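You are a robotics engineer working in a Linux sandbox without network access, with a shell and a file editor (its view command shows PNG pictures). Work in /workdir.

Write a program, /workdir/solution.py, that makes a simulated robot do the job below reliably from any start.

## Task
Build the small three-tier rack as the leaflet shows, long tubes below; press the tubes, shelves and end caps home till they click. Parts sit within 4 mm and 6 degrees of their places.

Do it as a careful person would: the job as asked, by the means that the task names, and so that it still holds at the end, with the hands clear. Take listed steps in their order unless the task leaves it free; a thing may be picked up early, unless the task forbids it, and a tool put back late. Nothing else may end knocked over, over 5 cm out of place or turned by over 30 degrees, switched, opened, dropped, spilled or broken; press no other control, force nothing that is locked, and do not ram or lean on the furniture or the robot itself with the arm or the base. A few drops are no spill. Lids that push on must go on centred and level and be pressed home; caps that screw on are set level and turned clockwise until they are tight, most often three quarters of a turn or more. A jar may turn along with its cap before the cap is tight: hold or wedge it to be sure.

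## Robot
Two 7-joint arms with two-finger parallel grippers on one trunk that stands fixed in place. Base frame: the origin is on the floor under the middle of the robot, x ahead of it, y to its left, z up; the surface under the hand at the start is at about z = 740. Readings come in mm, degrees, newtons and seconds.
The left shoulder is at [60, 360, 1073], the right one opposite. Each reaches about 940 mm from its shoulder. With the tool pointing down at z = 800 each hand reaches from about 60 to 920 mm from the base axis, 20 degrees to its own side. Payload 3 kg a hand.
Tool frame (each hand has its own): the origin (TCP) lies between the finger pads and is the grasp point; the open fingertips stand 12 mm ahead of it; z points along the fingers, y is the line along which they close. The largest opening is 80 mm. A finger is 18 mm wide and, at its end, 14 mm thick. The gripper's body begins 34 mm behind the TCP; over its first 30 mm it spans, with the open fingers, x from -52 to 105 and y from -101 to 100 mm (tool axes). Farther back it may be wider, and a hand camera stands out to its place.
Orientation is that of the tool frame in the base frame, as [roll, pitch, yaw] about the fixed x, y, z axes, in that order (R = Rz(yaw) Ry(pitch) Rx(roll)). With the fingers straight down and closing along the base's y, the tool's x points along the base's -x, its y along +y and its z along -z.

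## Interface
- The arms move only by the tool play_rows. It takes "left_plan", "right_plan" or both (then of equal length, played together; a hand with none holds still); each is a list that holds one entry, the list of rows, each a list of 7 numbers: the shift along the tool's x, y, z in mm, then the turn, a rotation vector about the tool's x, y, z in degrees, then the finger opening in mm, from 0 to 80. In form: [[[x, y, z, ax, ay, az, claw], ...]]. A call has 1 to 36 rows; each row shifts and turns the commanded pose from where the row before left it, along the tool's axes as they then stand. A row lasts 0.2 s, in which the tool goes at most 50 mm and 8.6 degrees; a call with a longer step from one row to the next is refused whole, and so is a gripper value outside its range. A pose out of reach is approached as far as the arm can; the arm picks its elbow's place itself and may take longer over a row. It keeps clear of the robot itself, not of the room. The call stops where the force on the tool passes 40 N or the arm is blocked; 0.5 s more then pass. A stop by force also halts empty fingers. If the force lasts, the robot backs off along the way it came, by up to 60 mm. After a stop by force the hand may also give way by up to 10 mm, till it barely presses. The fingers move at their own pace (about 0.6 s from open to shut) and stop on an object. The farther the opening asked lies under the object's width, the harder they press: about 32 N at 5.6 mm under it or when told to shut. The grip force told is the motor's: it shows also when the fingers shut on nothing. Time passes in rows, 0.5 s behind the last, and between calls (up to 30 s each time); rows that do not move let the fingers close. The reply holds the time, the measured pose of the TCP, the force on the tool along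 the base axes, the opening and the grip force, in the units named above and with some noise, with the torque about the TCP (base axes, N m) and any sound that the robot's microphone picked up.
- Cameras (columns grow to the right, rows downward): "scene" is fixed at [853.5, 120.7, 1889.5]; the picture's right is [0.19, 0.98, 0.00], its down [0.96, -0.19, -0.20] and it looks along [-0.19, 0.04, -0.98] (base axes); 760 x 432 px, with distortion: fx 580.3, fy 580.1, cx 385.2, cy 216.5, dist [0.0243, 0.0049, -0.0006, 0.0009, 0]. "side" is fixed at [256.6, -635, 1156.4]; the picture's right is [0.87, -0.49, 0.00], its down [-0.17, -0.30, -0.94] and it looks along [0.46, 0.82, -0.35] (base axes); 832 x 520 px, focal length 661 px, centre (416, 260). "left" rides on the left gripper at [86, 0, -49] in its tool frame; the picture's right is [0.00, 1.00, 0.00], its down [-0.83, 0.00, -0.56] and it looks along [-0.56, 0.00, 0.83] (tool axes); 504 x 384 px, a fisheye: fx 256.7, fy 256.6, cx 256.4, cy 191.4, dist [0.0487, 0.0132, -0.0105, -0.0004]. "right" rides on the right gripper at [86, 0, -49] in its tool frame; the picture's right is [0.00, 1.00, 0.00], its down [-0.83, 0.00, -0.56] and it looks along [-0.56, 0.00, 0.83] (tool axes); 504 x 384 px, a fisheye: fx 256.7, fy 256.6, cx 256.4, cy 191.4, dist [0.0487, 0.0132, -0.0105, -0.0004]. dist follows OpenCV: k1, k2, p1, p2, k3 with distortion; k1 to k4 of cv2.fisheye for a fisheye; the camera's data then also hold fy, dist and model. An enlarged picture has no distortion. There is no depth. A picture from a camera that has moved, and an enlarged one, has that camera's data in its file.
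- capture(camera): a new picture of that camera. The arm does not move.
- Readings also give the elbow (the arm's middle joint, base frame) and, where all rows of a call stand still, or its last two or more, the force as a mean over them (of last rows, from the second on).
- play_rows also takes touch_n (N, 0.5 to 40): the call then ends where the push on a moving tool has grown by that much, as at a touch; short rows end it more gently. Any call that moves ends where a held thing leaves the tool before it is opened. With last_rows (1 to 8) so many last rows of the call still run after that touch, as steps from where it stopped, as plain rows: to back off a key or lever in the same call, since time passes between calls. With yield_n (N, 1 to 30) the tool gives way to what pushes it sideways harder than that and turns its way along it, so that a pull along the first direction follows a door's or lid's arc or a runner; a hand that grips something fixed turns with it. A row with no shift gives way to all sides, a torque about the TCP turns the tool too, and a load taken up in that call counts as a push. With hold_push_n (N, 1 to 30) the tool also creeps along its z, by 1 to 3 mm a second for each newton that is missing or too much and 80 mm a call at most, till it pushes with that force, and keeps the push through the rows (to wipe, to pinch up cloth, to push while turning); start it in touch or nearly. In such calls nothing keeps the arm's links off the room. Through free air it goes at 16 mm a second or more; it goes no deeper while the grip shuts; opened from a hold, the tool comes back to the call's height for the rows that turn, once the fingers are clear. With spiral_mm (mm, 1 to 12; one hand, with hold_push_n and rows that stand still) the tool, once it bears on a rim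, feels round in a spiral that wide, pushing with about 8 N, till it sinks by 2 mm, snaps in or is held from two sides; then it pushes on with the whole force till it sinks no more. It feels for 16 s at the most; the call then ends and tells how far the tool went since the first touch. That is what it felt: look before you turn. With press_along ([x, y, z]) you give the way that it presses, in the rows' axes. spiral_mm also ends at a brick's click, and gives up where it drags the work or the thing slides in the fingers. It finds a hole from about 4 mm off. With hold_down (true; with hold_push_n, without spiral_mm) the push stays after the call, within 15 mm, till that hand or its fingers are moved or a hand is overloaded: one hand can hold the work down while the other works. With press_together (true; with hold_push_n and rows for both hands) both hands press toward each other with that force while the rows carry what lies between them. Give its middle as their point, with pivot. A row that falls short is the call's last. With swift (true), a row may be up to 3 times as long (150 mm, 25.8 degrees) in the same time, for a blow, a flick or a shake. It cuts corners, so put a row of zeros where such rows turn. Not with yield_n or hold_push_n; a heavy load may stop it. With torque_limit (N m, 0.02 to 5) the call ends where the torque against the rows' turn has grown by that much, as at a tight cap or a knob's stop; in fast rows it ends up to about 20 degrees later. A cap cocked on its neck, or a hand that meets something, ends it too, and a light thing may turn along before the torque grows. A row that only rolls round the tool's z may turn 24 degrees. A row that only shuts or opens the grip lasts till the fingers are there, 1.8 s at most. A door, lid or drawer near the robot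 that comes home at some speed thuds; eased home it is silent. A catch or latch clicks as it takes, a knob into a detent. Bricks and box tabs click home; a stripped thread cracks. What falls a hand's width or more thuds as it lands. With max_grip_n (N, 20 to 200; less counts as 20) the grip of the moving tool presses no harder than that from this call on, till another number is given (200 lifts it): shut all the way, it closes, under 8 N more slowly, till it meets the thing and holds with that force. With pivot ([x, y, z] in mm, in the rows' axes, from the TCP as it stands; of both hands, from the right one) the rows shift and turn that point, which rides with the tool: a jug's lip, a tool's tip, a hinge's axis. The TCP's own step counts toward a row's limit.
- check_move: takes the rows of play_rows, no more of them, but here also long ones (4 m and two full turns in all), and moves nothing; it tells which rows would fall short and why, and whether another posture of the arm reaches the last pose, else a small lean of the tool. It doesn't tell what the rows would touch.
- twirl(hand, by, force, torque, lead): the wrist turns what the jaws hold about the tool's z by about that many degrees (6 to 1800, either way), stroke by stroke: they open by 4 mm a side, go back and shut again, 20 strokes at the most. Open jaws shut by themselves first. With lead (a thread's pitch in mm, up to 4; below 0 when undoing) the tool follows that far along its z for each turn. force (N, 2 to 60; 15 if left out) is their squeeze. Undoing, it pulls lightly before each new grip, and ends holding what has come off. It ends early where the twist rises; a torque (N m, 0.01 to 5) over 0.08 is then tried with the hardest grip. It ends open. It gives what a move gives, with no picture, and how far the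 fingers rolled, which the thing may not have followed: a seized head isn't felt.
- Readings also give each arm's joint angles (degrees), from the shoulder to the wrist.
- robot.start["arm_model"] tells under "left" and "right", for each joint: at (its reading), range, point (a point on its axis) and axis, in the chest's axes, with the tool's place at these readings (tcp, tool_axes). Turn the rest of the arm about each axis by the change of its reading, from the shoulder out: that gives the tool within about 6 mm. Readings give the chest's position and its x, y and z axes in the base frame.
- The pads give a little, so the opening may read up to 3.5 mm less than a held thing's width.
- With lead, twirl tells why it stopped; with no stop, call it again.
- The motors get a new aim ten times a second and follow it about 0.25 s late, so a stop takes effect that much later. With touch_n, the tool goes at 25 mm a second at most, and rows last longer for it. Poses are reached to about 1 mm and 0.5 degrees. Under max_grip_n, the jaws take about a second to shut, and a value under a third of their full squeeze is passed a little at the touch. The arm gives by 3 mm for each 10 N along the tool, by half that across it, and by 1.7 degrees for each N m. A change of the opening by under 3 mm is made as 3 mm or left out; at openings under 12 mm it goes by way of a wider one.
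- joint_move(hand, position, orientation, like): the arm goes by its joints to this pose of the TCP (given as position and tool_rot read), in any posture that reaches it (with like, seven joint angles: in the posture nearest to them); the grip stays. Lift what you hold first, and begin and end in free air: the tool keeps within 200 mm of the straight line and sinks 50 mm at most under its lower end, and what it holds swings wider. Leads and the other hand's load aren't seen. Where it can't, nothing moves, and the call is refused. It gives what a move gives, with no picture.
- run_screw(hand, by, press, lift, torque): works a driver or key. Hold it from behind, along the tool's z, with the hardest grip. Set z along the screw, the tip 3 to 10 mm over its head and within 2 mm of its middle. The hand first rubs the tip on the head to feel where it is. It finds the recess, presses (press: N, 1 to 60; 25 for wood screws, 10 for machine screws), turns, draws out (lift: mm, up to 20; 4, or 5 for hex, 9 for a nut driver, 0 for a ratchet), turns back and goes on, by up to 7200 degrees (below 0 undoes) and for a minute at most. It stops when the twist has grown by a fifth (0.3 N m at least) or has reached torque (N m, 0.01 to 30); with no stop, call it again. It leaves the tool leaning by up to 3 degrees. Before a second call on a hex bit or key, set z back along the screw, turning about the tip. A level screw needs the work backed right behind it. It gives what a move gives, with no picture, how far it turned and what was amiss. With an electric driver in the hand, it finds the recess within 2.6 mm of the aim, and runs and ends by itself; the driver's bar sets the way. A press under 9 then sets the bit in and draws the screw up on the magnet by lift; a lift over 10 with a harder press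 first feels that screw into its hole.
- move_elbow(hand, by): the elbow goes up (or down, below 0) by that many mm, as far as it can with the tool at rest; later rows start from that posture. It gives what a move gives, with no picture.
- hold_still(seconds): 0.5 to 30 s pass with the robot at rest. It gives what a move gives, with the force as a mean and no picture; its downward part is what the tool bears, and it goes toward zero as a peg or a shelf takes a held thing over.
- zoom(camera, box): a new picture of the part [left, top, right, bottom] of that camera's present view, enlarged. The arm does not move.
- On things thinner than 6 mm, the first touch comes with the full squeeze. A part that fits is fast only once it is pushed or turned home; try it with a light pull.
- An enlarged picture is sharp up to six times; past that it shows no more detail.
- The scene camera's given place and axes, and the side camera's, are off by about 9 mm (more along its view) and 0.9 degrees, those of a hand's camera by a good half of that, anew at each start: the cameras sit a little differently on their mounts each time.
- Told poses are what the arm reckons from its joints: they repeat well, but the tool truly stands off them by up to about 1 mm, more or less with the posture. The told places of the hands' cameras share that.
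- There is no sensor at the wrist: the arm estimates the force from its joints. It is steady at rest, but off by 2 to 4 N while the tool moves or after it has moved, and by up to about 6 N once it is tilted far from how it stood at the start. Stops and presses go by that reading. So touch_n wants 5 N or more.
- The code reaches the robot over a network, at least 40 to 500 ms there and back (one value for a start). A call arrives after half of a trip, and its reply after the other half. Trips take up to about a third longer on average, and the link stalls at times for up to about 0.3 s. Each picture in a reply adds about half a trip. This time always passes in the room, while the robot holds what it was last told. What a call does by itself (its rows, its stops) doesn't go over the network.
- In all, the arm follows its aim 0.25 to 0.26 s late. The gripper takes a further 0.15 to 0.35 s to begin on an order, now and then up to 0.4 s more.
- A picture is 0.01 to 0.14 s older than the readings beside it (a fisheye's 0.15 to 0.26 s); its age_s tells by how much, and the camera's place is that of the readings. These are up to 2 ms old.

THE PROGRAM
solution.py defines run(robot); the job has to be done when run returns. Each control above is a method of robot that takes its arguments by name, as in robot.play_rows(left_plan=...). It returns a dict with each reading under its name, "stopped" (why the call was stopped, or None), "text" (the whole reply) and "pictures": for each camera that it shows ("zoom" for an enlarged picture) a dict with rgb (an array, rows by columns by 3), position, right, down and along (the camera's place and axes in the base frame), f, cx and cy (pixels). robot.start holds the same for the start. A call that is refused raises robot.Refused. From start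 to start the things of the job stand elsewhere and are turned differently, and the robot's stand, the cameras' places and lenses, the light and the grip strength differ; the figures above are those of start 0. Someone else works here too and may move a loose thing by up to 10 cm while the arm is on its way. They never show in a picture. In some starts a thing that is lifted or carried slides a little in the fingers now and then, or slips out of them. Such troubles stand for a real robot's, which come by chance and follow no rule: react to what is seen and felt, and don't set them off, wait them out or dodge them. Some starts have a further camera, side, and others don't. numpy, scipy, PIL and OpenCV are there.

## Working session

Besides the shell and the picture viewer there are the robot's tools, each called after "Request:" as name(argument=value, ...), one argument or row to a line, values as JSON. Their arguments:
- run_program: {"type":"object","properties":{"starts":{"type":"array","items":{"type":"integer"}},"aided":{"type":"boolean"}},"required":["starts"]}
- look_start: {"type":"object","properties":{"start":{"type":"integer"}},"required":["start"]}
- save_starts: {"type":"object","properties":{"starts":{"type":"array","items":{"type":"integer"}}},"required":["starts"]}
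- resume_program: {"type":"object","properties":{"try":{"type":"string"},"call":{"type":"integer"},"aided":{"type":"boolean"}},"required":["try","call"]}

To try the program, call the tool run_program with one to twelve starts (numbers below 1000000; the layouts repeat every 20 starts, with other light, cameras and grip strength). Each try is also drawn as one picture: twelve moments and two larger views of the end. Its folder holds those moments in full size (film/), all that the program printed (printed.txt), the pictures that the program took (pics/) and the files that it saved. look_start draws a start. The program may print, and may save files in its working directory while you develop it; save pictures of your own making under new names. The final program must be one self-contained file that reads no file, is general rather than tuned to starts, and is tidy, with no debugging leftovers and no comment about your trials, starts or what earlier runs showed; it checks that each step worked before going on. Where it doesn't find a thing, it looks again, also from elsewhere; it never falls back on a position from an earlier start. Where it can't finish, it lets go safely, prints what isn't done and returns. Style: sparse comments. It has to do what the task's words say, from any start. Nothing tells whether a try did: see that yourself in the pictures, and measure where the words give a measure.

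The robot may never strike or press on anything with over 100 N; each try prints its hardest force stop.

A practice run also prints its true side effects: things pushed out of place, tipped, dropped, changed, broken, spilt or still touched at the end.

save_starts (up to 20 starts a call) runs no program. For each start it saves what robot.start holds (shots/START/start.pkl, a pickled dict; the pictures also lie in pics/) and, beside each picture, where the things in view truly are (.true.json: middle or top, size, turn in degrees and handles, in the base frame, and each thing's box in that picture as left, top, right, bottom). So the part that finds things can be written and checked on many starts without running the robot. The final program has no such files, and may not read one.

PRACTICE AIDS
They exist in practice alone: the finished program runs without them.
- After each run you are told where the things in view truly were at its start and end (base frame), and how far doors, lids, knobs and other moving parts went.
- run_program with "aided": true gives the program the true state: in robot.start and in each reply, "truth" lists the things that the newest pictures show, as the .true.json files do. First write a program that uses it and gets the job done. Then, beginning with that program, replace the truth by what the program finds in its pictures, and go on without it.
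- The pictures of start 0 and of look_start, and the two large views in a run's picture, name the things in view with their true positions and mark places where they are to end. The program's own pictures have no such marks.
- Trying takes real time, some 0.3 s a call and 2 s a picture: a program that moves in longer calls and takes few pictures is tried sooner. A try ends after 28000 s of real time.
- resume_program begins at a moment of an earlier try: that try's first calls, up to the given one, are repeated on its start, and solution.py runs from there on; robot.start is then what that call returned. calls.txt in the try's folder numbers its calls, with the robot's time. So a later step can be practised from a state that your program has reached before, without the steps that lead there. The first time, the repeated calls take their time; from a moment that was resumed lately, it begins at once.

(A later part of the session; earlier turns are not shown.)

```bash
cd /workdir && cat src/e_plan.py
```

```text
# ---------------------------------------------------------------- what stands where

@dataclass(eq=False)
class Grip:
    spot: tuple
    yaws: tuple
    opening: float
    widths: tuple
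    hover: float
    tips: float = 2.5


GRIPS = {PANEL: Grip((0, 0, 46), (90,), 30, (1.2, 4.5), 70), CAP: Grip((0, 0, 15), (90,), 42, (20, 25), 55),
         **{kind: Grip((105, 0, 24), (-90, 90), 13, (5.5, 9.5), 65) for kind in SHELVES},
         **{kind: Grip((0, 0, kind.height - 21), (90,), 30, (7, 11), 51) for kind in TUBES}}
BY_SLEEVE = Grip((0, 52, 44), (60, 90, 120, 240, 270, 300), 34, (15, 19.5), 70)
TOPPLED = {PANEL: Grip((0, 52, 43), (), 34, (13, 19.5), 70, tips=10), CAP: Grip((0, 0, 9), (), 42, (20, 25), 55),
           **{kind: replace(GRIPS[kind], yaws=(), tips=1.5) for kind in TUBES}}


def alike(kind, T):
    """The poses in which a part of that kind looks the same."""
    step = 360 if lean_of(T) > 1 else 10 if kind in ROUND else 180
    return np.array([T @ flat(0, 0, 0, turn) for turn in range(0, 360, step)])


def grasp_at(spot, grip, yaw, tilt):
    """The tool at a spot over the floor z = 0, raised if the fingertips would come too low."""
    overhang = 12 * np.cos(np.radians(tilt)) + 9 * abs(np.sin(np.radians(tilt)))
    return down((*spot[:2], max(spot[2], grip.tips + overhang)), yaw, tilt)


def grasps(part, grip, tilt=0):
    return np.concatenate([alike(part.kind, part.T) @ grasp_at(grip.spot, grip, yaw, tilt) for yaw in grip.yaws])


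@dataclass
class Rack:
    """The topmost shelf of the rack, with the parts on it in that shelf's frame."""
    deck: Part
    fittings: tuple = ()

    def solids(self, *kinds):
        return models(part for part in self.fittings if part.kind in kinds)

    @property
    def model(self):
        return self.deck.kind.model + self.solids(LONG, SHORT)

    @property
    def clutter(self):
        return placed(self.solids(PANEL, CAP), self.deck.T)

    @property
    def surface(self):
        boxes = [Box((-114, -61, TABLE - self.deck.T[2, 3]), (114, 61, CLOTH_HEIGHT))]
        boxes += [Box((x - 7, y - 7, CLOTH_HEIGHT), (x + 7, y + 7, SOCKET_HEIGHT)) for x, y in SOCKETS]
        return apply(self.deck.T, np.vstack([box.surface() for box in boxes] + [part.surface for part in self.fittings]))

    def block(self, top):
        """A box round the rack up to that height, as a model."""
        return [(Box((-114, -61, TABLE), (114, 61, top)), raised(self.deck.T, -self.deck.T[2, 3]))]

    @property
    def post_top(self):
        return max(part.T[2, 3] + part.kind.height for part in self.fittings)

    def seats(self, kind):
        """Where parts of that kind are still missing, in the deck's frame."""
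        if kind in TUBES:
            seats = [flat(x, y, SOCKET_HEIGHT - SOCKET_DEPTH) for x, y in SOCKETS]
        elif kind is PANEL:
            seats = [flat(x, 0, SOCKET_HEIGHT) for x in (-105, 105)]
        elif kind is CAP:
            seats = [flat(x, y, SOCKET_HEIGHT - CAP_DEPTH) for x, y in SOCKETS]
        else:
            seats = [flat(0, 0, self.post_top - SOCKET_DEPTH)]
        return [seat for seat in seats if not any(norm(seat[:3, 3] - part.T[:3, 3]) < 1 for part in self.fittings)]

    def entry(self, kind):
        """How far over its seat a part first meets the rack."""
        return self.post_top - SOCKET_HEIGHT if kind is PANEL else CAP_DEPTH if kind is CAP else SOCKET_DEPTH

    def shortfall(self, kind):
        """How far over its seat a panel is let go, as the hand can't go down between long tubes."""
        return max(0, self.entry(kind) - GRIPS[PANEL].spot[2] - 35) if kind is PANEL else 0

    def goal(self, kind, seat):
        return raised(self.deck.T @ seat, self.shortfall(kind))

    def plus(self, kind, seat):
        if kind in SHELVES:
            return Rack(Part(kind, self.deck.T @ seat))
        return Rack(self.deck, (*self.fittings, Part(kind, seat)))

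    def moved_to(self, T):
        return Rack(Part(self.deck.kind, flat(*T[:2, 3], self.deck.T[2, 3], yaw_of(T))), self.fittings)

    def as_load(self):
        """The whole rack as one part, and its grips: the top of a tube, or else an end bar of the top shelf."""
        rise, posts = self.deck.T[2, 3] - TABLE, [part for part in self.fittings if part.kind in TUBES]
        grips = [replace(GRIPS[part.kind], spot=(*part.xy, rise + self.post_top - 11), yaws=(-90, 90), hover=60)
                 for part in posts] or [replace(GRIPS[BLACK], spot=np.add(GRIPS[BLACK].spot, rise * UP))]
        size = (*BLACK.size[:2], self.surface[:, 2].max() - TABLE)
        return Part(Kind("rack", placed(self.model, raised(HERE, rise)), size), raised(self.deck.T, -rise)), grips


def distance_map(free):
    """Distance to the nearest cell that isn't free; negative inside such cells."""
    inside, outside = (cv2.distanceTransform(mask.astype(np.uint8), cv2.DIST_L2, 5) for mask in (free, ~free))
    return CELL * np.clip(inside - outside, -500, 500)


class Room:
    """The table top, and what may stand up beside it (a wall) and on its far side (the leaflet, leaning back)."""

    def __init__(self, top, swept):
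        self.top = top
        self.edge_distance = distance_map(top)
        spanned = GRID[0, top.any(0), 1]
        self.sides = min(spanned.min(), swept[0]), max(spanned.max(), swept[1])
        behind = np.cumsum(top[::-1], axis=0)[::-1] == 0
        self.far_distance = distance_map(~(behind & top.any(0)))
        self.known_spots = {}

    def clearance(self, points):
        y = points[..., 1]
        leant = points[..., :2] - 0.3 * (points[..., 2:] - TABLE) * [1, 0]
        return np.minimum(np.minimum(y - self.sides[0], self.sides[1] - y), self.far_distance[cells(leant)])

    def spots(self, kind, *groups):
        """Level poses all over the table, with their distances from its edge, its far side and each group of parts."""
        if kind not in self.known_spots:
            poses = np.array([flat(x, y, TABLE, turn) for x, y in GRID[::6, ::6][self.edge_distance[::6, ::6] > 25]
                              for turn in ((0,) if kind is CAP else range(0, 180, 15)) if 340 < x < 840])
            covered = cells(apply_each(poses, kind.surface[kind.surface[:, 2] == 0]))
            inside = self.edge_distance[covered].min(1) > 20
            self.known_spots[kind] = poses[inside], (covered[0][inside], covered[1][inside])
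        poses, covered = self.known_spots[kind]
        fields = [self.edge_distance, self.far_distance] + [distance_map(~footprint(group, 0)) for group in groups]
        return poses, [field[covered].min(1) for field in fields]


@dataclass
class World:
    room: Room
    parts: list
    rack: Rack = None

    def of(self, *kinds):
        """The upright parts of those kinds."""
        return [part for part in self.parts if part.kind in kinds and not part.lean]

    def beside(self, part):
        """The solids that may hide the part."""
        return models(other for other in self.parts if other is not part and norm(other.xy - part.xy) < 220)

    def without(self, *parts):
        return World(self.room, [part for part in self.parts if part not in parts], self.rack)

    def with_rack(self, rack):
        return World(self.room, self.parts, rack)

    def with_part(self, part):
        """The world once that part is set down; the black shelf then is the rack."""
        if part.kind is BLACK:
            return self.with_rack(Rack(part))
        return World(self.room, self.parts + [part], self.rack)

    def clearances(self, arm, poses, opening, load=None):
        """For each tool pose the gap (up to 30) to the things on the table, and the gap to the room."""
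        things = np.vstack([thing.surface for thing in self.parts + [self.rack] if thing] + [[0, 0, 0]])
        solids = [(box, HERE) for box in HAND_BOXES + finger_boxes(opening)]
        solids += [(load.kind.box, load.T)] if load else []
        corners = np.vstack([apply(pose, box.corners()) for box, pose in solids])
        reached, balls = apply_each(poses, corners), arm.balls(poses)
        near = things[((things > reached.min((0, 1)) - 30) & (things < reached.max((0, 1)) + 30)).all(1)]
        local = apply_each(inv(poses), near)
        close = ((local > corners.min(0) - 30) & (local < corners.max(0) + 30)).all(2)
        gaps = np.full(close.shape, 30.0)
        gaps[close] = np.min([box.distance(apply(inv(pose), local[close])) for box, pose in solids], axis=0)
        forearm = (KDTree(things).query(balls)[0] - FOREARM_BALLS[:, 2]).min(1)
        table = np.minimum(reached[:, :8 * len(HAND_BOXES), 2].min(1), (balls[..., 2] - FOREARM_BALLS[:, 2]).min(1)) - TABLE
        walls = np.minimum(self.room.clearance(reached).min(1), self.room.clearance(balls[:, 0]) - 60)
        return np.min([gaps.min(1, initial=30), forearm, table], axis=0), walls

    def costs(self, arm, poses, opening, hover=0.0):
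        """How poor each pose is for reach and room; infinite where it can't be taken."""
        poses = np.array(poses)
        cost = np.maximum(arm.posture(poses)[2], arm.posture(flat(0, 0, hover) @ poses)[2])
        apart = norm(poses[:, :2, 3] - arm.home[:2, 3] * [1, -1], axis=1)
        cost += np.where(apart < 230, np.inf, 2 * ramp(apart, 330, 230) + ramp(arm.sign * poses[:, 1, 3], 0, -240))
        able = np.isfinite(cost)
        if able.any():
            gaps, walls = self.clearances(arm, poses[able], opening)
            cost[able] += np.where((gaps < 2) | (walls < -10), np.inf,
                                   6 * ramp(gaps, 16, 2) ** 2 + 8 * ramp(walls, 45, -10) ** 2)
        return cost

    def take_cost(self, arm, part):
        grip = GRIPS[part.kind]
        return self.costs(arm, grasps(part, grip), grip.opening, grip.hover).min()

    def best_goal(self, arm, load, goal, grip):
        """The cost of bringing a load (in the tool's frame) to the goal, and the best of the poses that look alike."""
        goals = alike(load.kind, goal)
        cost = self.costs(arm, goals @ inv(load.T), grip.opening, hover=50)
        return cost.min(), goals[cost.argmin()]

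    def route(self, arm, goal):
        """Waypoints that go up and across, clear of everything, and end over the goal."""
        start = arm.pose
        hub = np.array([540, 170 * arm.sign, max(start[2, 3], goal[2, 3])])
        ways = [[goal], [frame(goal[:3, 3], start[:3, :3]), goal], [frame(start[:3, 3], goal[:3, :3]), goal],
                [frame(hub, start[:3, :3]), frame(hub, goal[:3, :3]), goal]]
        best_cost, best = np.inf, None
        for detour, way in enumerate(ways):
            if detour >= best_cost:
                break
            poses = [start]
            for T in way:
                poses += arm.line(poses[-1], T)
            poses = self.over_things(arm, np.array(poses))
            walls = self.clearances(arm, poses, arm.read("grip_width"), arm.load)[1]
            tighter = max(0, min(walls[0], walls[-1], 40) - walls.min())
            cost = detour + tighter / 3 + 30 * np.isinf(arm.posture(poses)[2][1:]).sum()
            if cost < best_cost:
                best_cost, best = cost, list(poses)
        if best_cost > 100:
            raise Trouble(f"no way for the {arm.side} arm")
        return best

    def over_things(self, arm, poses):
        """Raises a path until the hand and its load pass over everything, in one arch."""
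        lowest = arm.load.surface if arm.load else [[0, 0, 12]]
        hanging = poses[0, 2, 3] - apply(poses[0], lowest)[:, 2].min()
        poses[:, 2, 3] = np.maximum(poses[:, 2, 3], TABLE + 62 + hanging)
        low = np.arange(len(poses))
        for _ in range(30):
            low = low[self.clearances(arm, poses[low], max(arm.opening, arm.read("grip_width")), arm.load)[0] < 24]
            if not len(low):
                break
            poses[low, 2, 3] += 14
        z = np.pad(poses[:, 2, 3], 1, "edge")
        z = np.max([z[:-2], z[1:-1], z[2:]], axis=0)
        poses[:, 2, 3] = np.minimum(np.maximum.accumulate(z), np.maximum.accumulate(z[::-1])[::-1])
        return poses


# ---------------------------------------------------------------- planning

TILTS = (0, 8, -8, 15, -15, 20, -20, 25, -25, 30, -35, -45)


@dataclass
class Move:
    """One hand takes a part to `goal`: onto a seat of the rack, or, with no seat, onto the table."""
    cost: float = np.inf
    arm: Arm = None
    part: Part = None
    grip: Grip = None
    grasp: np.ndarray = None
    goal: np.ndarray = None
    seat: np.ndarray = None

    def __bool__(self):
        return bool(np.isfinite(self.cost))

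    def __lt__(self, other):
        return self.cost < other.cost


class Slot:
    """A seat for a panel or cap, in the world as it will be when its turn comes."""

    def __init__(self, arms, world, kind, seat, due):
        self.arms, self.world, self.kind, self.seat, self.due = arms, world, kind, seat, due
        load = Part(kind, inv(grasps(Part(kind, HERE), GRIPS[kind])[0]))
        costs = [world.best_goal(arm, load, world.rack.goal(kind, seat), GRIPS[kind])[0] for arm in arms]
        self.extras = np.minimum(costs, 50) - min(*costs, 50)

    def strain(self, part, T):
        """How much harder than need be it is to fill this seat with the part if that stands at T."""
        if T[2, 3] > TABLE + 5:
            return 50
        others = self.world.without(part)
        return min(50, *(others.take_cost(arm, Part(self.kind, T)) + extra for arm, extra in zip(self.arms, self.extras)))


def spread_out(poses, cost, count, apart):
    """Indices of the cheapest poses, leaving out those much like an earlier one."""
    cost = cost.copy()
    while count and np.isfinite(cost.min(initial=np.inf)):
        k, count = cost.argmin(), count - 1
        yield k
        near = norm(poses[:, :2, 3] - poses[k, :2, 3], axis=1) < apart
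        cost[near] += np.where(abs(wrap(yaw_of(poses[near]) - yaw_of(poses[k]), 180)) < 25, np.inf, 0.7)


class Planner:
    def __init__(self, arms):
        self.arms = arms

    def move(self, world, part, goal, seat=None, arms=None, grips=None):
        """The best hand and grasp for bringing the part to the goal."""
        kind, others, best = part.kind, world.without(part), Move()
        grips = grips or [GRIPS[kind]] + [BY_SLEEVE] * (kind is PANEL and seat is None)
        for grip, tilt, arm in product(grips, TILTS, arms or self.arms):
            extra = abs(tilt) / (10 if kind in TUBES else 4) + 3 * (grip is BY_SLEEVE)
            if extra >= best.cost:
                continue
            options = grasps(part, grip, tilt)
            costs = others.costs(arm, options, grip.opening, grip.hover) + extra
            for k in np.argsort(costs)[:1 if kind in ROUND else 4]:
                if costs[k] < best.cost:
                    cost, turned = others.best_goal(arm, Part(kind, inv(options[k]) @ part.T), goal, grip)
                    best = min(best, Move(costs[k] + cost, arm, part, grip, options[k], turned,
                                          None if seat is None else seat @ inv(goal) @ turned))
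        return best

    def pairing(self, world, todo):
        """Gives each panel and cap the slot that suits it. Returns (part, slot, strain) for each."""
        rack, slots, pairs = world.rack, [], []
        for step, kind in enumerate(todo):
            if kind in (PANEL, CAP) and (step == 0 or todo[step - 1] is not kind):
                later = World(world.room, world.of(BLOCK, *todo[step:]), rack)
                slots += [Slot(self.arms, later, kind, seat, step == 0) for seat in rack.seats(kind)]
            rack = rack.plus(kind, rack.seats(kind)[0])
        for kind in (PANEL, CAP):
            parts, own = world.of(kind), [slot for slot in slots if slot.kind is kind]
            if parts and own:
                strains = np.array([[slot.strain(part, part.T) for slot in own] for part in parts])
                pairs += [(parts[i], own[j], strains[i, j]) for i, j in zip(*linear_sum_assignment(strains))]
        return pairs

    def aside(self, world, part, slot, deck, most=np.inf):
        """Moves a panel or cap to a free spot, off the deck's place, from where its slot is easy to fill."""
        poses, (edge, far, apart, clear) = world.room.spots(part.kind, world.without(part).parts, [deck])
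        rough = (4 * ramp(apart, 75, 25) + 4 * ramp(clear, 190, 70) + 2 * ramp(edge, 50, 20) + 3 * ramp(far, 130, 50)
                 + norm(poses[:, :2, 3] - part.xy, axis=1) / 400 + np.where((apart < 25) | (clear < 45), np.inf, 0))
        best = Move()
        for arm in self.arms:
            reach = norm(poses[:, :2, 3] - arm.shoulder[:2], axis=1)
            cost = rough + 3 * ramp(reach, 660, 790) + 3 * ramp(reach, 430, 340) + np.where(reach > 820, np.inf, 0)
            strains = {k: slot.strain(part, poses[k]) for k in spread_out(poses, cost, 20, 30)}
            for k in sorted((k for k in strains if strains[k] < most), key=lambda k: cost[k] + strains[k])[:3]:
                extra = cost[k] / 2 + min(strains[k], 12)
                if extra < best.cost:
                    move = self.move(world, part, poses[k], arms=[arm])
                    best = min(best, replace(move, cost=move.cost + extra))
        return best

    def right(self, world, part, deck):
        """Takes a toppled part and sets it down with the hand tilted the other way, which turns it toward upright.

        If it lies badly for that, it is first laid out in a better place; for that a cap can be taken from any side.
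        """
        kind, grip, others, best = part.kind, TOPPLED[part.kind], world.without(part), Move()
        righting = {180: 20, 0: -45} if kind is CAP else {180: 25 if kind is PANEL else 20}
        turns = np.arange(0, 360, 15 if kind is CAP else 180)
        askew = (turns != 0) & (kind is CAP and part.lean < 180)
        rest, stands = resting(kind, part.lean), np.array([part.stand @ flat(0, 0, 0, turn) for turn in turns])
        spots, (edge, far, apart) = world.room.spots(CAP, others.parts + [deck])
        margin = np.minimum(apart, edge) - max(kind.size) / 2
        rough = np.where(margin < 20, np.inf, 4 * ramp(margin, 90, 20) + norm(spots[:, :2, 3] - part.xy, axis=1) / 400)
        for tilt, yaw, side, arm in product((None, *TILTS), righting, (1, -1)[:1 + (kind is PANEL)], self.arms):
            spot = apply(rest, np.multiply(grip.spot, (1, side, 1)))
            final = grasp_at(spot, grip, yaw, righting[yaw])
            if tilt is None:
                grasp, lean, extra = final, part.lean - (65 if kind is CAP else 90), np.where(askew, np.inf, 0)
            else:
                grasp, lean, extra = grasp_at(spot, grip, yaw, tilt), part.lean, 8 + abs(tilt) / 8 + 8 * askew
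            taking = others.costs(arm, stands @ grasp, grip.opening, grip.hover) + extra
            reach = norm(spots[:, :2, 3] - arm.shoulder[:2], axis=1)
            near = list(spread_out(spots, rough + abs(reach - 460) / 70, 30, 40)) if taking.min() < best.cost else []
            if near:
                places = np.array([spots[k] @ flat(0, 0, 0, arm.heading(spots[k, :3, 3]) + turn - yaw)
                                   for k in near for turn in (-15, 0, 15)])
                tools = places @ resting(kind, lean) @ inv(rest) @ grasp
                placing = others.costs(arm, tools, grip.opening, 50) + np.repeat(rough[near], 3)
                placing += 0 if tilt is None else others.costs(arm, places @ final, grip.opening, grip.hover)
                stand = stands[taking.argmin()]
                best = min(best, Move(taking.min() + placing.min(), arm, part, grip, stand @ grasp,
                                      tools[placing.argmin()] @ inv(stand @ grasp) @ part.T))
        return best

    def move_base(self, world, site, todo):
        """Clears the site, frees the black shelf if need be, and then brings it there."""
        base, deck = world.of(BLACK)[0], Part(BLACK, site)
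        in_the_way = [part for part in world.of(PANEL, CAP)
                      if BLACK.box.distance(apply(inv(site), part.surface) * [1, 1, 0]).min() < 25]
        if not in_the_way:
            move = self.move(world, base, site)
            if move.cost < 7:
                return move
            in_the_way = [part for part in world.of(PANEL, CAP)
                          if self.move(world.without(part), base, site).cost < move.cost - 3]
            if not in_the_way:
                return move
        for part, slot, _ in self.pairing(world.without(base).with_part(deck), todo):
            move = part in in_the_way and self.aside(world, part, slot, deck)
            if move:
                return move
        return Move()

    def shift_rack(self, world, todo):
        whole, grips = world.rack.as_load()
        return self.move(world.with_rack(None), whole, self.choose_site(world, todo), grips=grips)

    def next_move(self, world, site, todo):
        for part in world.parts:
            move = part.lean and self.right(world, part, world.rack.deck if world.rack else Part(BLACK, site))
            if move:
                return move
        if not world.rack:
            return self.move_base(world, site, todo)
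        kind, rack = todo[0], world.rack
        pairs = self.pairing(world, todo) if kind in (PANEL, CAP) or not rack.fittings else []
        for part, slot, strain in pairs:
            move = strain > 6 and self.aside(world, part, slot, rack.deck, min(strain - 3, 5))
            if move:
                return move
        choices = [[(part, slot.seat) for part, slot, _ in pairs if slot.due]]
        if kind in TUBES and world.of(kind):
            shoulder = min((arm.shoulder for arm in self.arms), key=lambda s: norm(s[:2] - world.of(kind)[0].xy))
            farthest = max(rack.seats(kind), key=lambda seat: norm((rack.deck.T @ seat)[:3, 3] - shoulder))
            choices.append(product(world.of(kind), [farthest]))
        for choice in choices + [product(world.of(kind), rack.seats(kind))]:
            move = min((self.move(world, part, rack.goal(kind, seat), seat) for part, seat in choice), default=Move())
            if move:
                return move
        return Move()

    def rehearse(self, world, site, todo, limit):
        """The number of parts that would be left over with the rack at that site, and the cost of the whole job."""
        total = 0
        while todo and total < limit:
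            move = self.next_move(world, site, todo)
            if not move:
                break
            total += 2 + move.cost + max(move.cost - 6, 0)
            world = world.without(move.part)
            if move.seat is None:
                world = world.with_part(Part(move.part.kind, move.goal).at_rest(TABLE))
            else:
                world, todo = world.with_rack(world.rack.plus(todo[0], move.seat)), todo[1:]
        return len(todo), total

    def choose_site(self, world, todo):
        """A place for the rack that both hands reach well and that needs little clearing."""
        base = world.rack.deck if world.rack else world.of(BLACK)[0]
        loose = [part for part in world.parts if part.kind in (PANEL, CAP) or part.lean]
        groups = [world.of(BLOCK), world.of(BLUE, RED)] + [[part] for part in loose]
        poses, (edge, far, block, shelves, *gaps) = world.room.spots(BLACK, *groups)
        sockets = apply_each(poses, [(x, y, 0) for x, y in SOCKETS])[..., :2]
        left, right = (norm(sockets - arm.shoulder[:2], axis=2) for arm in self.arms)
        cost = (6 * ramp(right.max(1), 700, 790) ** 2 + 4 * ramp(left.max(1), 700, 800) ** 2
                + 4 * ramp(np.minimum(left, right).min(1), 470, 380) + 5 * ramp(block, 130, 40) ** 2
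                + 4 * ramp(shelves, 120, 30) ** 2 + 2 * ramp(edge, 50, 20) + 4 * ramp(far, 170, 90)
                + sum(0.7 * ramp(gap, 90, 60) + 0.5 * (gap < 30) for gap in gaps)
                + norm(poses[:, :2, 3] - base.xy, axis=1) / 300 + abs(wrap(yaw_of(poses) - yaw_of(base.T), 180)) / 150)
        cost[(block < 35) | (shelves < 25) | (right.max(1) > 830) | (left.max(1) > 850)] = np.inf
        if world.rack:
            cost += sum(np.where(gap < 30, np.inf, 3 * ramp(gap, 130, 30)) for gap in gaps)
        best, site = (np.inf, 400), None
        for tried, k in enumerate(spread_out(poses, cost, 16, 40)):
            if best[0] == 0 and tried >= (3 if best[1] < 130 else 6):
                break
            there = world.with_rack(world.rack and world.rack.moved_to(poses[k]))
            outcome = self.rehearse(there, poses[k], todo, 400 if best[0] else best[1])
            log('site', poses[k, :2, 3], yaw_of(poses[k]), cost[k], *outcome)
            if outcome < best:
                best, site = outcome, poses[k]
        if site is None:
            raise Trouble("no place for the rack")
        return site
```

```bash
cd /workdir && sed -n 1,260p src/f_job.py
```

```text
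# ---------------------------------------------------------------- the job

LOOKOUTS = [(480, 370, -12), (660, 370, 0), (640, 90, 0), (470, 90, -12)]
LOOKOUT_HEIGHT, LOOKOUT_SHIFTS = 1100, (0, 45, -35)
STEPS = [LONG] * 4 + [PANEL] * 2 + [BLUE] + [SHORT] * 4 + [PANEL] * 2 + [RED] + [CAP] * 4
NUDGES = [(0, 0), (0, 0), (2.5, 0), (-2.5, 0), (0, 2), (0, -2)]


def around(T, low, high):
    return apply(T, Box(low, high).corners())


class Job:
    def __init__(self, robot):
        self.arms = [Arm(robot, "left"), Arm(robot, "right")]
        self.planner = Planner(self.arms)
        self.world = self.site = self.to_press = self.dropped = None
        self.todo = list(STEPS)
        self.just_surveyed, self.shifts = False, 0

    # ------------------------------------------------------------ getting about

    def park(self, arm):
        if not arm.parked:
            arm.follow((self.world.route(arm, arm.home) if self.world else []) + [arm.home])
            arm.straighten()
            arm.parked = True

    def travel(self, arm, goal, rest=2):
        for other in self.arms:
            if other is not arm:
                self.park(other)
        arm.follow(self.world.route(arm, goal) if self.world else [goal])
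        arm.straighten()
        arm.follow([goal], rest=rest)

    # ------------------------------------------------------------ looking

    def wide_views(self, shift):
        views = []
        for arm in sorted(self.arms, key=lambda arm: arm.parked):
            for x, y, tilt in LOOKOUTS:
                self.travel(arm, down((x + shift, (y - shift) * arm.sign, LOOKOUT_HEIGHT), 0, tilt))
                views.append(arm.look())
        return views

    def missing(self):
        """How many parts of each kind are needed but not known to stand anywhere."""
        needed = Counter(self.todo + [BLOCK] + [BLACK] * (not self.world.rack))
        return needed - Counter(part.kind for part in self.world.parts)

    def take_stock(self, views):
        """Finds the table and the large parts anew. Returns leads to the small parts, likeliest first."""
        keep_views(self, views)  # dev
        rack = self.world and self.world.rack
        blockers, standing, parts = [], [], []
        if rack:
            self.find_rack(Survey(views).nearest(rack.deck.T, 1)[0], wide=True)
            blockers, standing = rack.block(rack.surface[:, 2].max()), [rack.deck]
        survey = Survey(views, blockers)
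        for kind in [kind for kind in (RED, BLUE) if kind in self.todo] + [BLOCK] + [BLACK] * (not rack):
            T = survey.find_large(kind, footprint(standing + parts, 40))
            parts += [] if T is None else [Part(kind, T)]
        room = self.world.room if rack else Room(survey.table_top(parts), (-540, 540))
        self.world, self.just_surveyed = World(room, parts, rack), True
        self.last_survey = survey  # dev
        allowed = (room.edge_distance > 6) & ~footprint(standing + parts, 8)
        tubes = [tube for block in self.world.of(BLOCK) for tube in survey.find_tubes(block) if tube.kind in self.todo]
        lying = survey.find_lying(self.todo[0], allowed, models(parts)) if rack and self.todo[0] in TUBES else []
        return survey.find_small(self.missing(), allowed, models(parts + tubes)) + lying + tubes

    def first_stock(self, views):
        for lead in self.take_stock(views):
            if lead.kind in self.missing() and not lead.lean:
                self.world = self.world.with_part(lead)
        show_world(self, self.last_survey)  # dev

    def on_top_of_things(self, views):
        """Leads to missing panels and caps on a shelf or on the block."""
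        survey, rack = Survey(views), self.world.rack
        for thing in self.world.of(BLUE, RED, BLOCK) + ([rack.deck] if rack and rack.deck.kind is not BLACK else []):
            floor = thing.T[2, 3] - TABLE + (BLOCK.height if thing.kind is BLOCK else CLOTH_HEIGHT)
            if PANEL in self.missing() or CAP in self.missing():
                yield from survey.find_small(self.missing(), footprint([thing], 0), floor=floor)[:2]

    def survey(self):
        """Looks over the whole table anew. Small parts that aren't where they were get a close look."""
        views, tried = [], []
        for shift in LOOKOUT_SHIFTS:
            views += self.wide_views(shift)
            known = [part for part in self.world.parts if part.kind in SMALL]
            leads = self.take_stock(views)
            for part in known:
                if any(part.near(lead, 6) for lead in leads):
                    self.world = self.world.with_part(part)
            for lead in chain(leads, known, self.on_top_of_things(views)):
                settled = self.world.parts + [part for part in tried if part.lean == lead.lean]
                if lead.kind in self.missing() and not any(lead.near(part, 15) for part in settled):
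                    tried += [] if self.inspect(lead) else [lead]
            show_world(self, self.last_survey)  # dev
            if not self.missing():
                return
            print("Not found yet:", ", ".join(kind.name for kind in self.missing()))

    def viewpoints(self, arm, centre, distance, lowest, wishes):
        """Tool poses that look at the centre, as near to each wish (turn, tilt, slant) as can be, and their cost."""
        options, poses = list(product(range(-80, 81, 10), (-15, 0, 10, 20, 30), (24, 34))), []
        for turn, tilt, slant in options:
            R = down((0, 0, 0), arm.heading(centre) + turn, tilt)[:3, :3]
            ray = R @ [-np.sin(np.radians(slant)), 0, np.cos(np.radians(slant))]
            poses.append(frame(centre - distance * ray - R @ arm.mount[:3, 3], R))
        poses, rack = np.array(poses), self.world.rack
        costs = np.where(poses[:, 2, 3] < lowest, np.inf, self.world.costs(arm, poses, arm.opening))
        if rack:
            costs += 30 * hidden(rack.block(rack.deck.T[2, 3]), (poses @ arm.mount)[:, :3, 3], centre, 12)
        costs = costs + norm((np.array(options) - np.array(wishes)[:, None]) / (5, 3, 6), axis=2)
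        return poses[costs.argmin(1)], costs.min(1).sum()

    def inspect(self, lead):
        """Looks at a small part from two sides. If it is there, it joins the world as it stands or lies."""
        kind, stand, views = lead.kind, lead.stand, []
        centre, sides = apply(lead.T, UP * kind.height / 2), ((-45, 0, 24), (45, 0, 24))
        options = [(*self.viewpoints(arm, centre, distance, centre[2] + 70, sides), arm)
                   for distance in (190, 260, 340) for arm in self.arms]
        poses, cost, arm = min(options, key=lambda option: option[1] + option[0][:, 2, 3].mean() / 30)
        if np.isinf(cost):
            return False
        for pose in poses:
            self.travel(arm, pose)
            views.append(arm.look(around(lead.T, kind.box.lo - 20, kind.box.hi + 20)))
        ways = [(0, 0), (180, 0), *product((90, 134), range(0, 360, 20))] if kind is CAP else [(lead.lean, 0)]
        guesses = [Part(kind, stand @ flat(0, 0, 0, turn) @ resting(kind, lean)) for lean, turn in ways]
        blockers = self.world.beside(lead)
        T, quality = likeliest(locate_part(views, guess, 12, 10, blockers=blockers) for guess in guesses)
        for view in views: show(view, 'inspect', quality, (kind.model, T))  # dev
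        log('INSPECT', kind.name, arm.side, cost, quality, Part(kind, T).xy, Part(kind, T).lean, yaw_of(T), versus(kind, T))
        if quality > 0.42:
            self.world = self.world.with_part(Part(kind, T))
        return quality > 0.42

    def calibrate(self, arm, target, fittings=()):
        """Measures how the hand's camera is mounted by looking at one thing from several sides."""
        model = target.kind.model + placed(models(fittings), inv(target.T))
        height = max(part.kind.height for part in [target, *fittings])
        T, sightings = target.T, []
        wishes = (0, 0, 24), (-80, 0, 24), (0, 30, 24), (80, 0, 24)
        for pose in self.viewpoints(arm, apply(T, UP * height / 2), 225 + height / 3, TABLE + height + 45, wishes)[0]:
            self.travel(arm, pose)
            x, y = np.array(target.kind.size[:2]) / 2 + 12
            view = arm.look(around(T, (-x, -y, 0), (x, y, height)))
            guesses = [T] + [slide(view, model, raised(T, dz), 14, 2, (-1.5, 0, 1.5))[0] for dz in (-6, 0, 6)]
            seen, quality = likeliest(fit([view], model, guess, [9] * 3 + [1] * 3, (8, 6, 4, 3, 2)) for guess in guesses)
            show(view, 'cal', quality, (model, seen))  # dev
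            if quality > 0.5:
                points, tangents = view.outline(model, seen)
                sightings.append((view, points, *view.edges_near(seen, points, tangents, 2)))
                arm.error[:], T = solve_mounting(sightings, model, T, arm.error)
            log('mount', arm.side, arm.error, T[:3, 3], yaw_of(T), quality)
        if len(sightings) < 3:
            raise Trouble(f"the {target.kind.name} isn't where it was")

    def calibrate_hands(self):
        for arm, kind in zip(self.arms, (BLACK, BLOCK)):
            if not self.world.of(kind):
                raise Trouble(f"the {kind.name} isn't in sight")
            self.calibrate(arm, self.world.of(kind)[0], self.world.of(*TUBES) if kind is BLOCK else ())

    def find_rack(self, view, blockers=(), wide=False):
        rack = self.world.rack
        T, quality = locate([view], rack.model, rack.deck.T, 6, 2, 4, blockers=[*blockers, *rack.clutter])
        if wide:
            guess = slide(view, rack.model, rack.deck.T, 110, 5, range(-48, 49, 4), blockers=blockers)[0]
            clutter = placed(rack.clutter, guess @ inv(rack.deck.T))
            T, quality = likeliest([(T, quality), locate([view], rack.model, guess, 6, 3, blockers=[*blockers, *clutter])])
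        show(view, 'rack', quality, (rack.model, T))  # dev
        log('rack', quality, T[:3, 3], yaw_of(T), T[:3, 3] - rack.deck.T[:3, 3])
        if quality < 0.35:
            raise Trouble("the rack isn't where it was")
        rack.deck.T = flat(*T[:2, 3], rack.deck.T[2, 3], yaw_of(T))

    def find_part(self, arm, part):
        """Measures the part from close by. Unless all was just surveyed, a poor match means that it was moved."""
        kind = part.kind
        view = arm.look(around(part.T, kind.box.lo - (8, 8, 0), kind.box.hi + (8, 8, 0)))
        T, quality = locate_part([view], part, 7, 3.5, blockers=self.world.beside(part))
        show(view, 'pick', quality, (kind.model, T))  # dev
        log('seen', kind.name, quality, T[:3, 3], yaw_of(T), T[:3, 3] - part.T[:3, 3], versus(kind, T))
        if quality < (0.3 if self.just_surveyed else 0.6 if kind in SHELVES else 0.42):
            self.world = self.world.without(part)
            raise Trouble(f"the {kind.name} isn't where it was")
        part.T = T

    def measure_load(self, arm, view):
        kind = arm.load.kind
        T, quality = find_held(view, kind, arm.taken, arm.knocked)
        log('held', kind.name, quality, untwist(T @ inv(arm.taken)))
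        show(view, 'held', quality, (kind.model, view.tool @ T))  # dev
        if quality < 0.2:
            raise Trouble(f"the {kind.name} sits badly in the fingers")
        arm.load.T = T
        log('   true', versus(kind, view.tool @ T, view.tool))

    # ------------------------------------------------------------ handling

    def pick(self, move):
        arm, part, grip, name = move.arm, move.part, move.grip, move.part.kind.name
        log('PICK', name, arm.side, part.xy, move.cost, yaw_of(move.grasp), 180 - lean_of(move.grasp), 'SLEEVE' * (grip is BY_SLEEVE), 'ASIDE' * (move.seat is None))
        offset = inv(part.T) @ move.grasp
        arm.opening, arm.grip, arm.knocked, arm.clicked = grip.opening, grip, False, False
        self.travel(arm, raised(move.grasp, grip.hover))
        self.find_part(arm, part)
        self.just_surveyed = False
        grasp = part.T @ offset
        above = raised(grasp, part.kind.height - grip.spot[2] + 20)
        arm.follow([above], 15)
        if arm.lower(above, grasp, 5) > 3:
            raise Trouble(f"the fingers met something over the {name}")
        arm.set_opening(0)
        log('gripped', arm.read('grip_width'), arm.pose[2, 3] - grasp[2, 3])
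        if not arm.holds():
            arm.set_opening(grip.opening)
            self.world = self.world.without(part)
            raise Trouble(f"the fingers missed the {name}")
        arm.taken = inv(arm.pose) @ part.T
        arm.taken[1, 3] -= apply(arm.taken, offset[:3, 3])[1]
        arm.load, self.world = Part(part.kind, arm.taken), self.world.without(part)
        arm.lift(32, 12)

    def set_down(self, arm, goal):
        """Stands the load on the table. A part that had toppled is looked at afterwards."""
        load, kind, righting = arm.load, arm.load.kind, arm.grip in TOPPLED.values()
        goal = self.world.best_goal(arm, load, goal, arm.grip)[1]
        self.travel(arm, raised(goal, 35) @ inv(load.T))
        if kind in GRIPS and not righting:
            self.measure_load(arm, arm.look(apply(arm.pose, load.surface)))
        tool = goal @ inv(load.T)
        arm.follow([raised(tool, 30)], 10)
        if arm.lower(raised(tool, 30), raised(tool, -1), 4, 6) > 5:
            raise Trouble(f"something is under the {kind.name}")
        arm.release()
        part = arm.let_go.at_rest(TABLE if righting else goal[2, 3])
        if not righting:
            self.world = self.world.with_part(part)
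        arm.lift(kind.height - arm.grip.spot[2] + 35, 15)
        if righting and not self.inspect(part):
            raise Trouble(f"the {kind.name} isn't where it was set down")

    def back_off(self):
        """Lowers a load that is still held till it rests on something, lets go, and lifts the hands."""
        for arm in self.arms:
            if arm.load:
                arm.lower(arm.pose, raised(arm.pose, TABLE - apply(arm.pose, arm.load.surface)[:, 2].min()))
                arm.release()
            if not arm.parked:
                arm.lift(40, 12)

    # ------------------------------------------------------------ fitting
```

```bash
cd /workdir && sed -n 260,490p src/f_job.py; cat src/z_dev.py; cat dev/build.py; cat dev/sub.py
```

```text
    def align(self, arm, seat, gap):
        """Hovers over the seat, measures load and rack in one picture, and returns the tool pose that seats the load."""
        rack, load, kind = self.world.rack, arm.load, arm.load.kind
        self.travel(arm, raised(rack.deck.T @ seat, gap) @ inv(load.T))
        x, y = np.array(kind.size[:2]) / 2 + 25
        most_lean = 0.8 if kind in SHELVES else 3 if kind is CAP else 1.2
        most_turn = 0.3 if kind in SHELVES else 0.7 if kind is PANEL else np.inf
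        for attempt in range(4):
            if attempt:
                arm.follow([raised(rack.deck.T @ seat, gap) @ inv(load.T)], 10, rest=2)
            view = arm.look(around(rack.deck.T @ seat, (-x, -y, 10 - seat[2, 3]), (x, y, gap + kind.height)))
            self.measure_load(arm, view)
            held = arm.pose @ load.T
            self.find_rack(view, placed(kind.model, held))
            off = untwist(inv(rack.deck.T @ seat) @ held)
            log('align', off)
            if norm(off[:2]) < 5 and norm(off[3:5]) < most_lean and abs(off[5]) < most_turn:
                break
        return frame((rack.deck.T @ seat - held)[:3, 3]) @ arm.pose

    def insert(self, arm, seat):
        """Brings the load onto its seat and lets go; a tube or cap only once it has clicked."""
        rack, kind = self.world.rack, arm.load.kind
        goal = rack.goal(kind, seat)
        seat = seat @ inv(goal) @ self.world.best_goal(arm, arm.load, goal, arm.grip)[1]
        entry, stop = rack.entry(kind), max(rack.shortfall(kind), 1.5)
        gap = entry + (0.3 * kind.height if kind in TUBES else 25 if kind is CAP else 9)
        for nudge in NUDGES:
            tool = self.align(arm, seat, gap)
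            tool[:2, 3] += tool[:2, :2] @ nudge * (0.5 if kind is CAP else 1)
            short = arm.lower(raised(tool, gap), raised(tool, stop), 3)
            log('short', short, arm.read('force'), arm.read('wrist_torque'))
            entered = short < (2.5 if kind is CAP else 9 if kind in TUBES else 6)
            if arm.clicked and kind in ROUND or entered and self.settle(arm, seat):
                break
            arm.knocked = True
            arm.follow([raised(tool, gap)], 8)
        else:
            raise Trouble(f"the {kind.name} won't go onto its seat")
        if kind is not PANEL:
            self.count_in(kind, seat, arm.clicked)
        arm.release()
        arm.follow([raised(tool, entry * (kind is PANEL) + 50)], 15, rest=2 * (kind is PANEL))
        if kind is PANEL and not self.find_on_seat(arm, kind, seat):
            raise Trouble("the side panel isn't on its tubes")

    def settle(self, arm, seat):
        """Pushes a tube or cap till it clicks, or sees that a shelf lies on all four tubes."""
        kind = arm.load.kind
        if kind not in ROUND:
            return kind is PANEL or self.lies_level(arm, seat)
        for force in (13, 22) if kind is CAP else (19, 27):
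            touched = arm.follow([raised(arm.pose, -13)], 1.5, touch_n=force)
            log('press', arm.clicked, touched, arm.read('force'))
            if arm.clicked or not touched:
                break
        return arm.clicked

    def count_in(self, kind, seat, home):
        self.world = self.world.with_rack(self.world.rack.plus(kind, seat))
        self.todo.pop(0)
        if not home:
            self.to_press = Part(kind, HERE if kind in SHELVES else seat)
        log('DONE', kind.name, len(self.todo))

    def lies_level(self, arm, seat):
        self.measure_load(arm, arm.look(apply(arm.pose, arm.load.surface)))
        held = arm.pose @ arm.load.T
        log('level', lean_of(held), held[2, 3] - (self.world.rack.deck.T @ seat)[2, 3])
        return lean_of(held) < 2 and held[2, 3] - (self.world.rack.deck.T @ seat)[2, 3] < 5.5

    def find_on_seat(self, arm, kind, seat):
        """Looks for a part that is no longer held on its seat, or on top of what leads to it."""
        rack, entry = self.world.rack, self.world.rack.entry(kind)
        T = rack.deck.T @ seat
        view = arm.look(around(T, kind.box.lo - 12, kind.box.hi + (12, 12, entry)))
        blockers = placed(rack.model, rack.deck.T)
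        heights = np.r_[np.arange(0, max(rack.shortfall(kind), 3) + 4, 4), entry]
        guesses = [raised(T, dz) for dz in heights] + slide(view, kind.model, raised(T, entry), 8, 1, blockers=blockers)
        seen, quality = likeliest(fit([view], kind.model, guess, (1.5, 1.5, 2, 0.1, 0.1, 0.3), (4, 3, 2, 2),
                                      blockers=blockers) for guess in guesses)
        height = seen[2, 3] - T[2, 3]
        show(view, 'down', quality, (kind.model, seen))  # dev
        log('down', quality, height, versus(kind, seen))
        if quality < 0.45:
            return False
        if height < 0.75 * entry:
            self.count_in(kind, seat, height < 4 if kind is PANEL else arm.clicked)
        else:
            self.world = self.world.with_part(Part(kind, level(seen)))
        return True

    def fell_onto_seat(self, arm, kind, seat):
        rack = self.world.rack
        way = raised(rack.deck.T @ seat, rack.entry(kind) + 60)[:3, 3] - (arm.pose @ arm.taken)[:3, 3]
        if norm(way[:2]) > 60:
            return False
        arm.set_opening(arm.grip.opening)
        arm.follow([raised(arm.pose, max(way[2], 0)), frame(way) @ arm.pose], 15, rest=2)
        return self.find_on_seat(arm, kind, seat)

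    def press(self, part):
        """Presses a part that rests on its seat home with shut fingertips."""
        kind = part.kind
        top = apply(self.world.rack.deck.T @ part.T, UP * (CLOTH_HEIGHT if kind in SHELVES else kind.height))
        poses = np.array([down(top + 12 * UP, yaw) for yaw in range(0, 360, 10)])
        options = [(self.world.costs(arm, poses, 0, 45) + arm.parked, arm) for arm in self.arms]
        costs, arm = min(options, key=lambda option: option[0].min())
        tool = poses[costs.argmin()]
        arm.opening, arm.clicked = 0, False
        self.travel(arm, raised(tool, 45), rest=0)
        for force in (28, 35):
            arm.follow([raised(tool, 14)], 15)
            arm.lower(raised(tool, 14), raised(tool, -20), 2, force)
            log('pressed', arm.clicked, arm.pose[2, 3] - tool[2, 3], arm.read('force'))
            if arm.clicked:
                break
        else:
            print(f"The {kind.name} was pressed, but no click was heard.")
        self.to_press = None
        arm.follow([raised(tool, 45)], 15)

    # ------------------------------------------------------------ the whole

    def deliver(self, move, origin):
        """Places what the hand has taken, or else puts it back."""
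        arm, kind = move.arm, move.part.kind
        for attempt in range(3):
            try:
                if attempt:
                    arm.lift(min(70, 1150 - arm.pose[2, 3]), 15)
                if attempt and move.seat is not None:
                    arm.follow([arm.pose], rest=2)
                    self.find_rack(arm.look(), placed(arm.load.kind.model, arm.pose @ arm.load.T), wide=True)
                return self.set_down(arm, move.goal) if move.seat is None else self.insert(arm, move.seat)
            except Trouble as trouble:
                if isinstance(trouble, Slipped) and move.seat is not None and self.fell_onto_seat(arm, kind, move.seat):
                    return None
                if not arm.load:
                    self.dropped = arm.let_go.at_rest(TABLE)
                    raise
                print("Trouble:", trouble)
                log('TROUBLE', str(trouble))
        self.set_down(arm, origin)
        raise Trouble(f"the {kind.name} had to be put back")

    def shift_rack(self):
        """Carries the whole rack away from a part that fell too near it to be seen or taken."""
        world = self.world
        hiding = self.dropped and self.dropped.kind in self.missing()
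        move = self.planner.shift_rack(world.with_part(self.dropped) if hiding else world, self.todo)
        if not move:
            raise Trouble("the rack can't be moved")
        self.shifts += 1
        self.world, move.arm.let_go = World(world.room, world.parts + [move.part]), move.part
        try:
            self.pick(move)
            self.set_down(move.arm, move.goal)
        finally:
            self.back_off()
            self.world = world.with_rack(world.rack.moved_to(move.arm.let_go.T))
        self.survey()

    def step(self):
        if self.to_press:
            return self.press(self.to_press)
        if not self.world.rack and not self.world.of(BLACK):
            raise Trouble("no black shelf in sight")
        if not self.world.rack and (self.site is None or self.just_surveyed):
            self.site = self.planner.choose_site(self.world, self.todo)
        move = self.planner.next_move(self.world, self.site, self.todo)
        if move:
            self.pick(move)
            return self.deliver(move, move.part.T)
        if self.world.rack and self.just_surveyed and self.shifts < 2:
            return self.shift_rack()
        raise Trouble(f"no {(self.todo[0] if self.world.rack else BLACK).name} that can be placed")

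    def persist(self, step):
        for attempt in range(5):
            try:
                if attempt:
                    self.back_off()
                    self.survey()
                return step()
            except Trouble as trouble:
                print("Trouble:", trouble)
                log('TROUBLE', str(trouble))
        raise Trouble("too many troubles")

    def build(self):
        views = []
        for shift in LOOKOUT_SHIFTS:
            views += self.wide_views(shift)
            self.first_stock(views)
            if self.world.of(BLACK) and self.world.of(BLOCK):
                break
        self.persist(self.calibrate_hands)
        self.first_stock(views)
        if self.missing():
            self.survey()
        checkpoint(self, views)  # dev
        for _ in range(60):
            self.persist(self.step)
            if not self.todo and not self.to_press:
                return
        raise Trouble("too many moves")

    def withdraw(self):
        for arm in self.arms:
            for _ in range(3):
                try:
                    if arm.load:
                        self.back_off()
                    self.park(arm)
                except Trouble as trouble:
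                    print("Trouble:", trouble)


def run(robot):
    job = Job(robot)
    try:
        job.build()
        print("The rack is built.")
    except (Trouble, robot.Refused) as trouble:
        print(f"Stopped: {trouble}. Not fitted:", ", ".join(kind.name for kind in job.todo))
    job.withdraw()

import pickle, time, sys, os
np.set_printoptions(precision=2, suppress=True, linewidth=200)
LOG = open('log.txt', 'w')
T0, COUNT, CLOCK, TRUTH = time.time(), [0], [0], {}
def log(*a): print(f'[{CLOCK[0]:.0f}|{time.time()-T0:.0f}]', *[x if isinstance(x, (str, bool)) else np.round(x, 2) for x in a], flush=True, file=LOG)
def trace(arm, goal, options):
    r = arm.reading; CLOCK[0] = r['time_s']; e = untwist(inv(goal) @ arm.pose)
    extra = {k: v for k, v in r.items() if not k.startswith(('left', 'right', 'chest')) and k not in ('text', 'pictures', 'time_s', 'stopped', 'truth') and not k.startswith(('hardest', 'stops so'))}
    q = arm.read('joint angles')
    if extra or r['stopped'] or norm(e[:3]) > 2.5 or norm(e[3:]) > 1 or abs(q[4]) > 45:
        log('   ..', arm.side, arm.pose[:3, 3], e, arm.read('force'), arm.read('grip_width'), (r['stopped'] or '')[:90], str(extra or '')[:200], str(q) if abs(q[4]) > 45 else '')
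def show(view, tag, quality, *items):
    COUNT[0] += 1; im = np.ascontiguousarray(view.picture['rgb'][:, :, ::-1])
    for model, T in items:
        P, _ = view.outline(model, T)
        for u in view.project(apply(T, P)): cv2.circle(im, (int(u[0] * 16), int(u[1] * 16)), 12, (0, 255, 255), -1, cv2.LINE_AA, 4)
    cv2.putText(im, f'{quality:.2f}', (4, im.shape[0] - 8), 0, .6, (255, 0, 255), 2)
    cv2.imwrite(f'o{COUNT[0]:03d}_{tag}.jpg', im); log('   pic', f'o{COUNT[0]:03d}_{tag}')
    if SAVE: pickle.dump((view.picture, view.tool, view.error.copy(), view.fingers[0][0].lo[1], [T for _, T in items]), open(f'o{COUNT[0]:03d}_{tag}.pkl', 'wb'))
def show_world(job, S):
    w = job.world; COUNT[0] += 1
    im = np.dstack([S.layer('dark', 26), S.layer('table', 0) * .4 + w.room.top * .3, S.layer('wood', 24) * .5 + S.layer('red', 24)]) * 255; im = np.ascontiguousarray(im.clip(0, 255).astype(np.uint8))
    for p in w.parts + ([w.rack.deck] if w.rack else []):
        c = (apply(p.T, p.kind.box.corners()[[0, 2, 6, 4]])[:, :2] - ORIGIN) / CELL; cv2.polylines(im, [np.int32(c[:, ::-1].round())], True, (255, 255, 255), 1)
    cv2.imwrite(f'o{COUNT[0]:03d}_map.png', im[::-1, ::-1])
    log('WORLD', f'o{COUNT[0]:03d}', str([(p.kind.name[:5], *np.round(p.xy).astype(int).tolist()) for p in w.parts]))
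def keep_views(job, views):
    pickle.dump(([(v.picture, v.tool, 0 if v.error is job.arms[0].error else 1) for v in views], [a.error for a in job.arms], TRUTH), open(f'survey{COUNT[0]:03d}.pkl', 'wb'))
def checkpoint(job, views):
    w = job.world; pickle.dump((w.room.top, [(p.kind.name, p.T) for p in w.parts], TRUTH), open('world.pkl', 'wb'))
    if STOP == 'survey': raise Trouble('checkpoint')
def versus(kind, T, tool=None):
    c = apply(T, [0, 0, kind.height / 2]); ts = [t for t in LAST if all(w in t['name'] for w in kind.name.split())]
    if not ts: return '-'
    t = min(ts, key=lambda t: norm(t['centre'] - c)); d = t['centre'] - c
    if norm(d) > 120: return '-'
    if tool is not None: d = d @ tool[:3, :3]
    return f"T{np.round(d, 1)} tilt {t['tilt']}/{lean_of(T):.1f} dyaw {wrap(t['yaw'] - yaw_of(T), 180):.0f}"
class Spy:
    def __init__(s, r): s.r = r
    def __getattr__(s, k):
        f = getattr(s.r, k)
        if not callable(f) or k == 'Refused': return f
        def g(**a):
            r = f(**a)
            if k in ('capture', 'zoom'):
                for t in r.get('truth') or []: TRUTH[(t['name'], tuple(t['centre']))] = t
                LAST[:] = r.get('truth') or []
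            return r
        return g
LAST = []
_run = run
def run(robot):
    try: _run(Spy(robot))
    except Exception:
        import traceback; traceback.print_exc(file=LOG); LOG.flush(); print('CRASH', traceback.format_exc().splitlines()[-1])

# practice harness: lets go of a load on purpose to exercise the recovery
def harness():
    rng = np.random.default_rng(); left = [4]
    chance = {CAP: .3, PANEL: .3, LONG: .06, SHORT: .06, BLACK: .2, BLUE: .2, RED: .2}
    _pick, _play = Job.pick, Arm.play
    def pick(self, move):
        move.arm.fuse = None
        if left[0] and move.grip not in TOPPLED.values() and rng.random() < chance[move.part.kind]:
            move.arm.fuse = int(rng.integers(2, 22))
        _pick(self, move)
    def play(self, poses, **options):
        if self.load and getattr(self, 'fuse', None) is not None and 'touch_n' not in options:
            if len(poses) <= self.fuse: self.fuse -= len(poses)
            else:
                k, self.fuse = self.fuse, None; left[0] -= 1; batch = poses[:k + 3]
                rows = [[*map(float, untwist(inv(a) @ b)), 0.0 if i < k else float(self.grip.widths[1] + 6)] for i, (a, b) in enumerate(zip([self.pose] + batch, batch))]
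                self.robot.play_rows(**{self.side + '_plan': [rows]})
                self.reading = self.robot.hold_still(seconds=.5)
                log('DROP', self.load.kind.name, self.pose[:3, 3]); self.pushing_at = None
                return _play(self, [self.pose])
        return _play(self, poses, **options)
    Job.pick, Arm.play = pick, play

def shifter():
    _step, at = Job.step, [[14, 13], [7, 6], [4, 3, 2]]
    rng = np.random.default_rng(); at = [int(rng.choice(a)) for a in at]
    def step(self):
        if len(self.todo) in at and not self.to_press:
            at.remove(len(self.todo)); self.just_surveyed = True; log('SHIFT', len(self.todo)); return self.shift_rack()
        return _step(self)
    Job.step = step
import sys,re,glob
mode=sys.argv[1] if len(sys.argv)>1 else 'dev'
s=''.join(open(f).read() for f in sorted(glob.glob('/workdir/src/[a-y]_*.py')))
if mode=='final':
    s=''.join(l for l in s.splitlines(True) if not l.strip().startswith('log(') and not l.rstrip().endswith('# dev'))
else:
    s+=open('/workdir/src/z_dev.py').read()+f"STOP={mode!r}\nSAVE={'save' in sys.argv}\n"+'(shifter if np.random.default_rng().random()<.35 else harness)()\n'*('both' in sys.argv)+'shifter()\n'*('shifts' in sys.argv)+'harness()\n'*('drops' in sys.argv)
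open('/workdir/solution.py','w').write(s); compile(s,'solution.py','exec'); print(len(s.splitlines()),'lines')
def sub(p,*pairs):
    p='/workdir/'+p; s=open(p).read()
    for a,b in pairs:
        assert s.count(a)==1,(p,s.count(a),a)
        s=s.replace(a,b)
    open(p,'w').write(s)
def cut(p,a,b,new):
    p='/workdir/'+p; s=open(p).read(); assert s.count(a)==1,(a,s.count(a)); i=s.index(a); j=s.index(b,i+1) if b else len(s); open(p,'w').write(s[:i]+new+s[j:])
```

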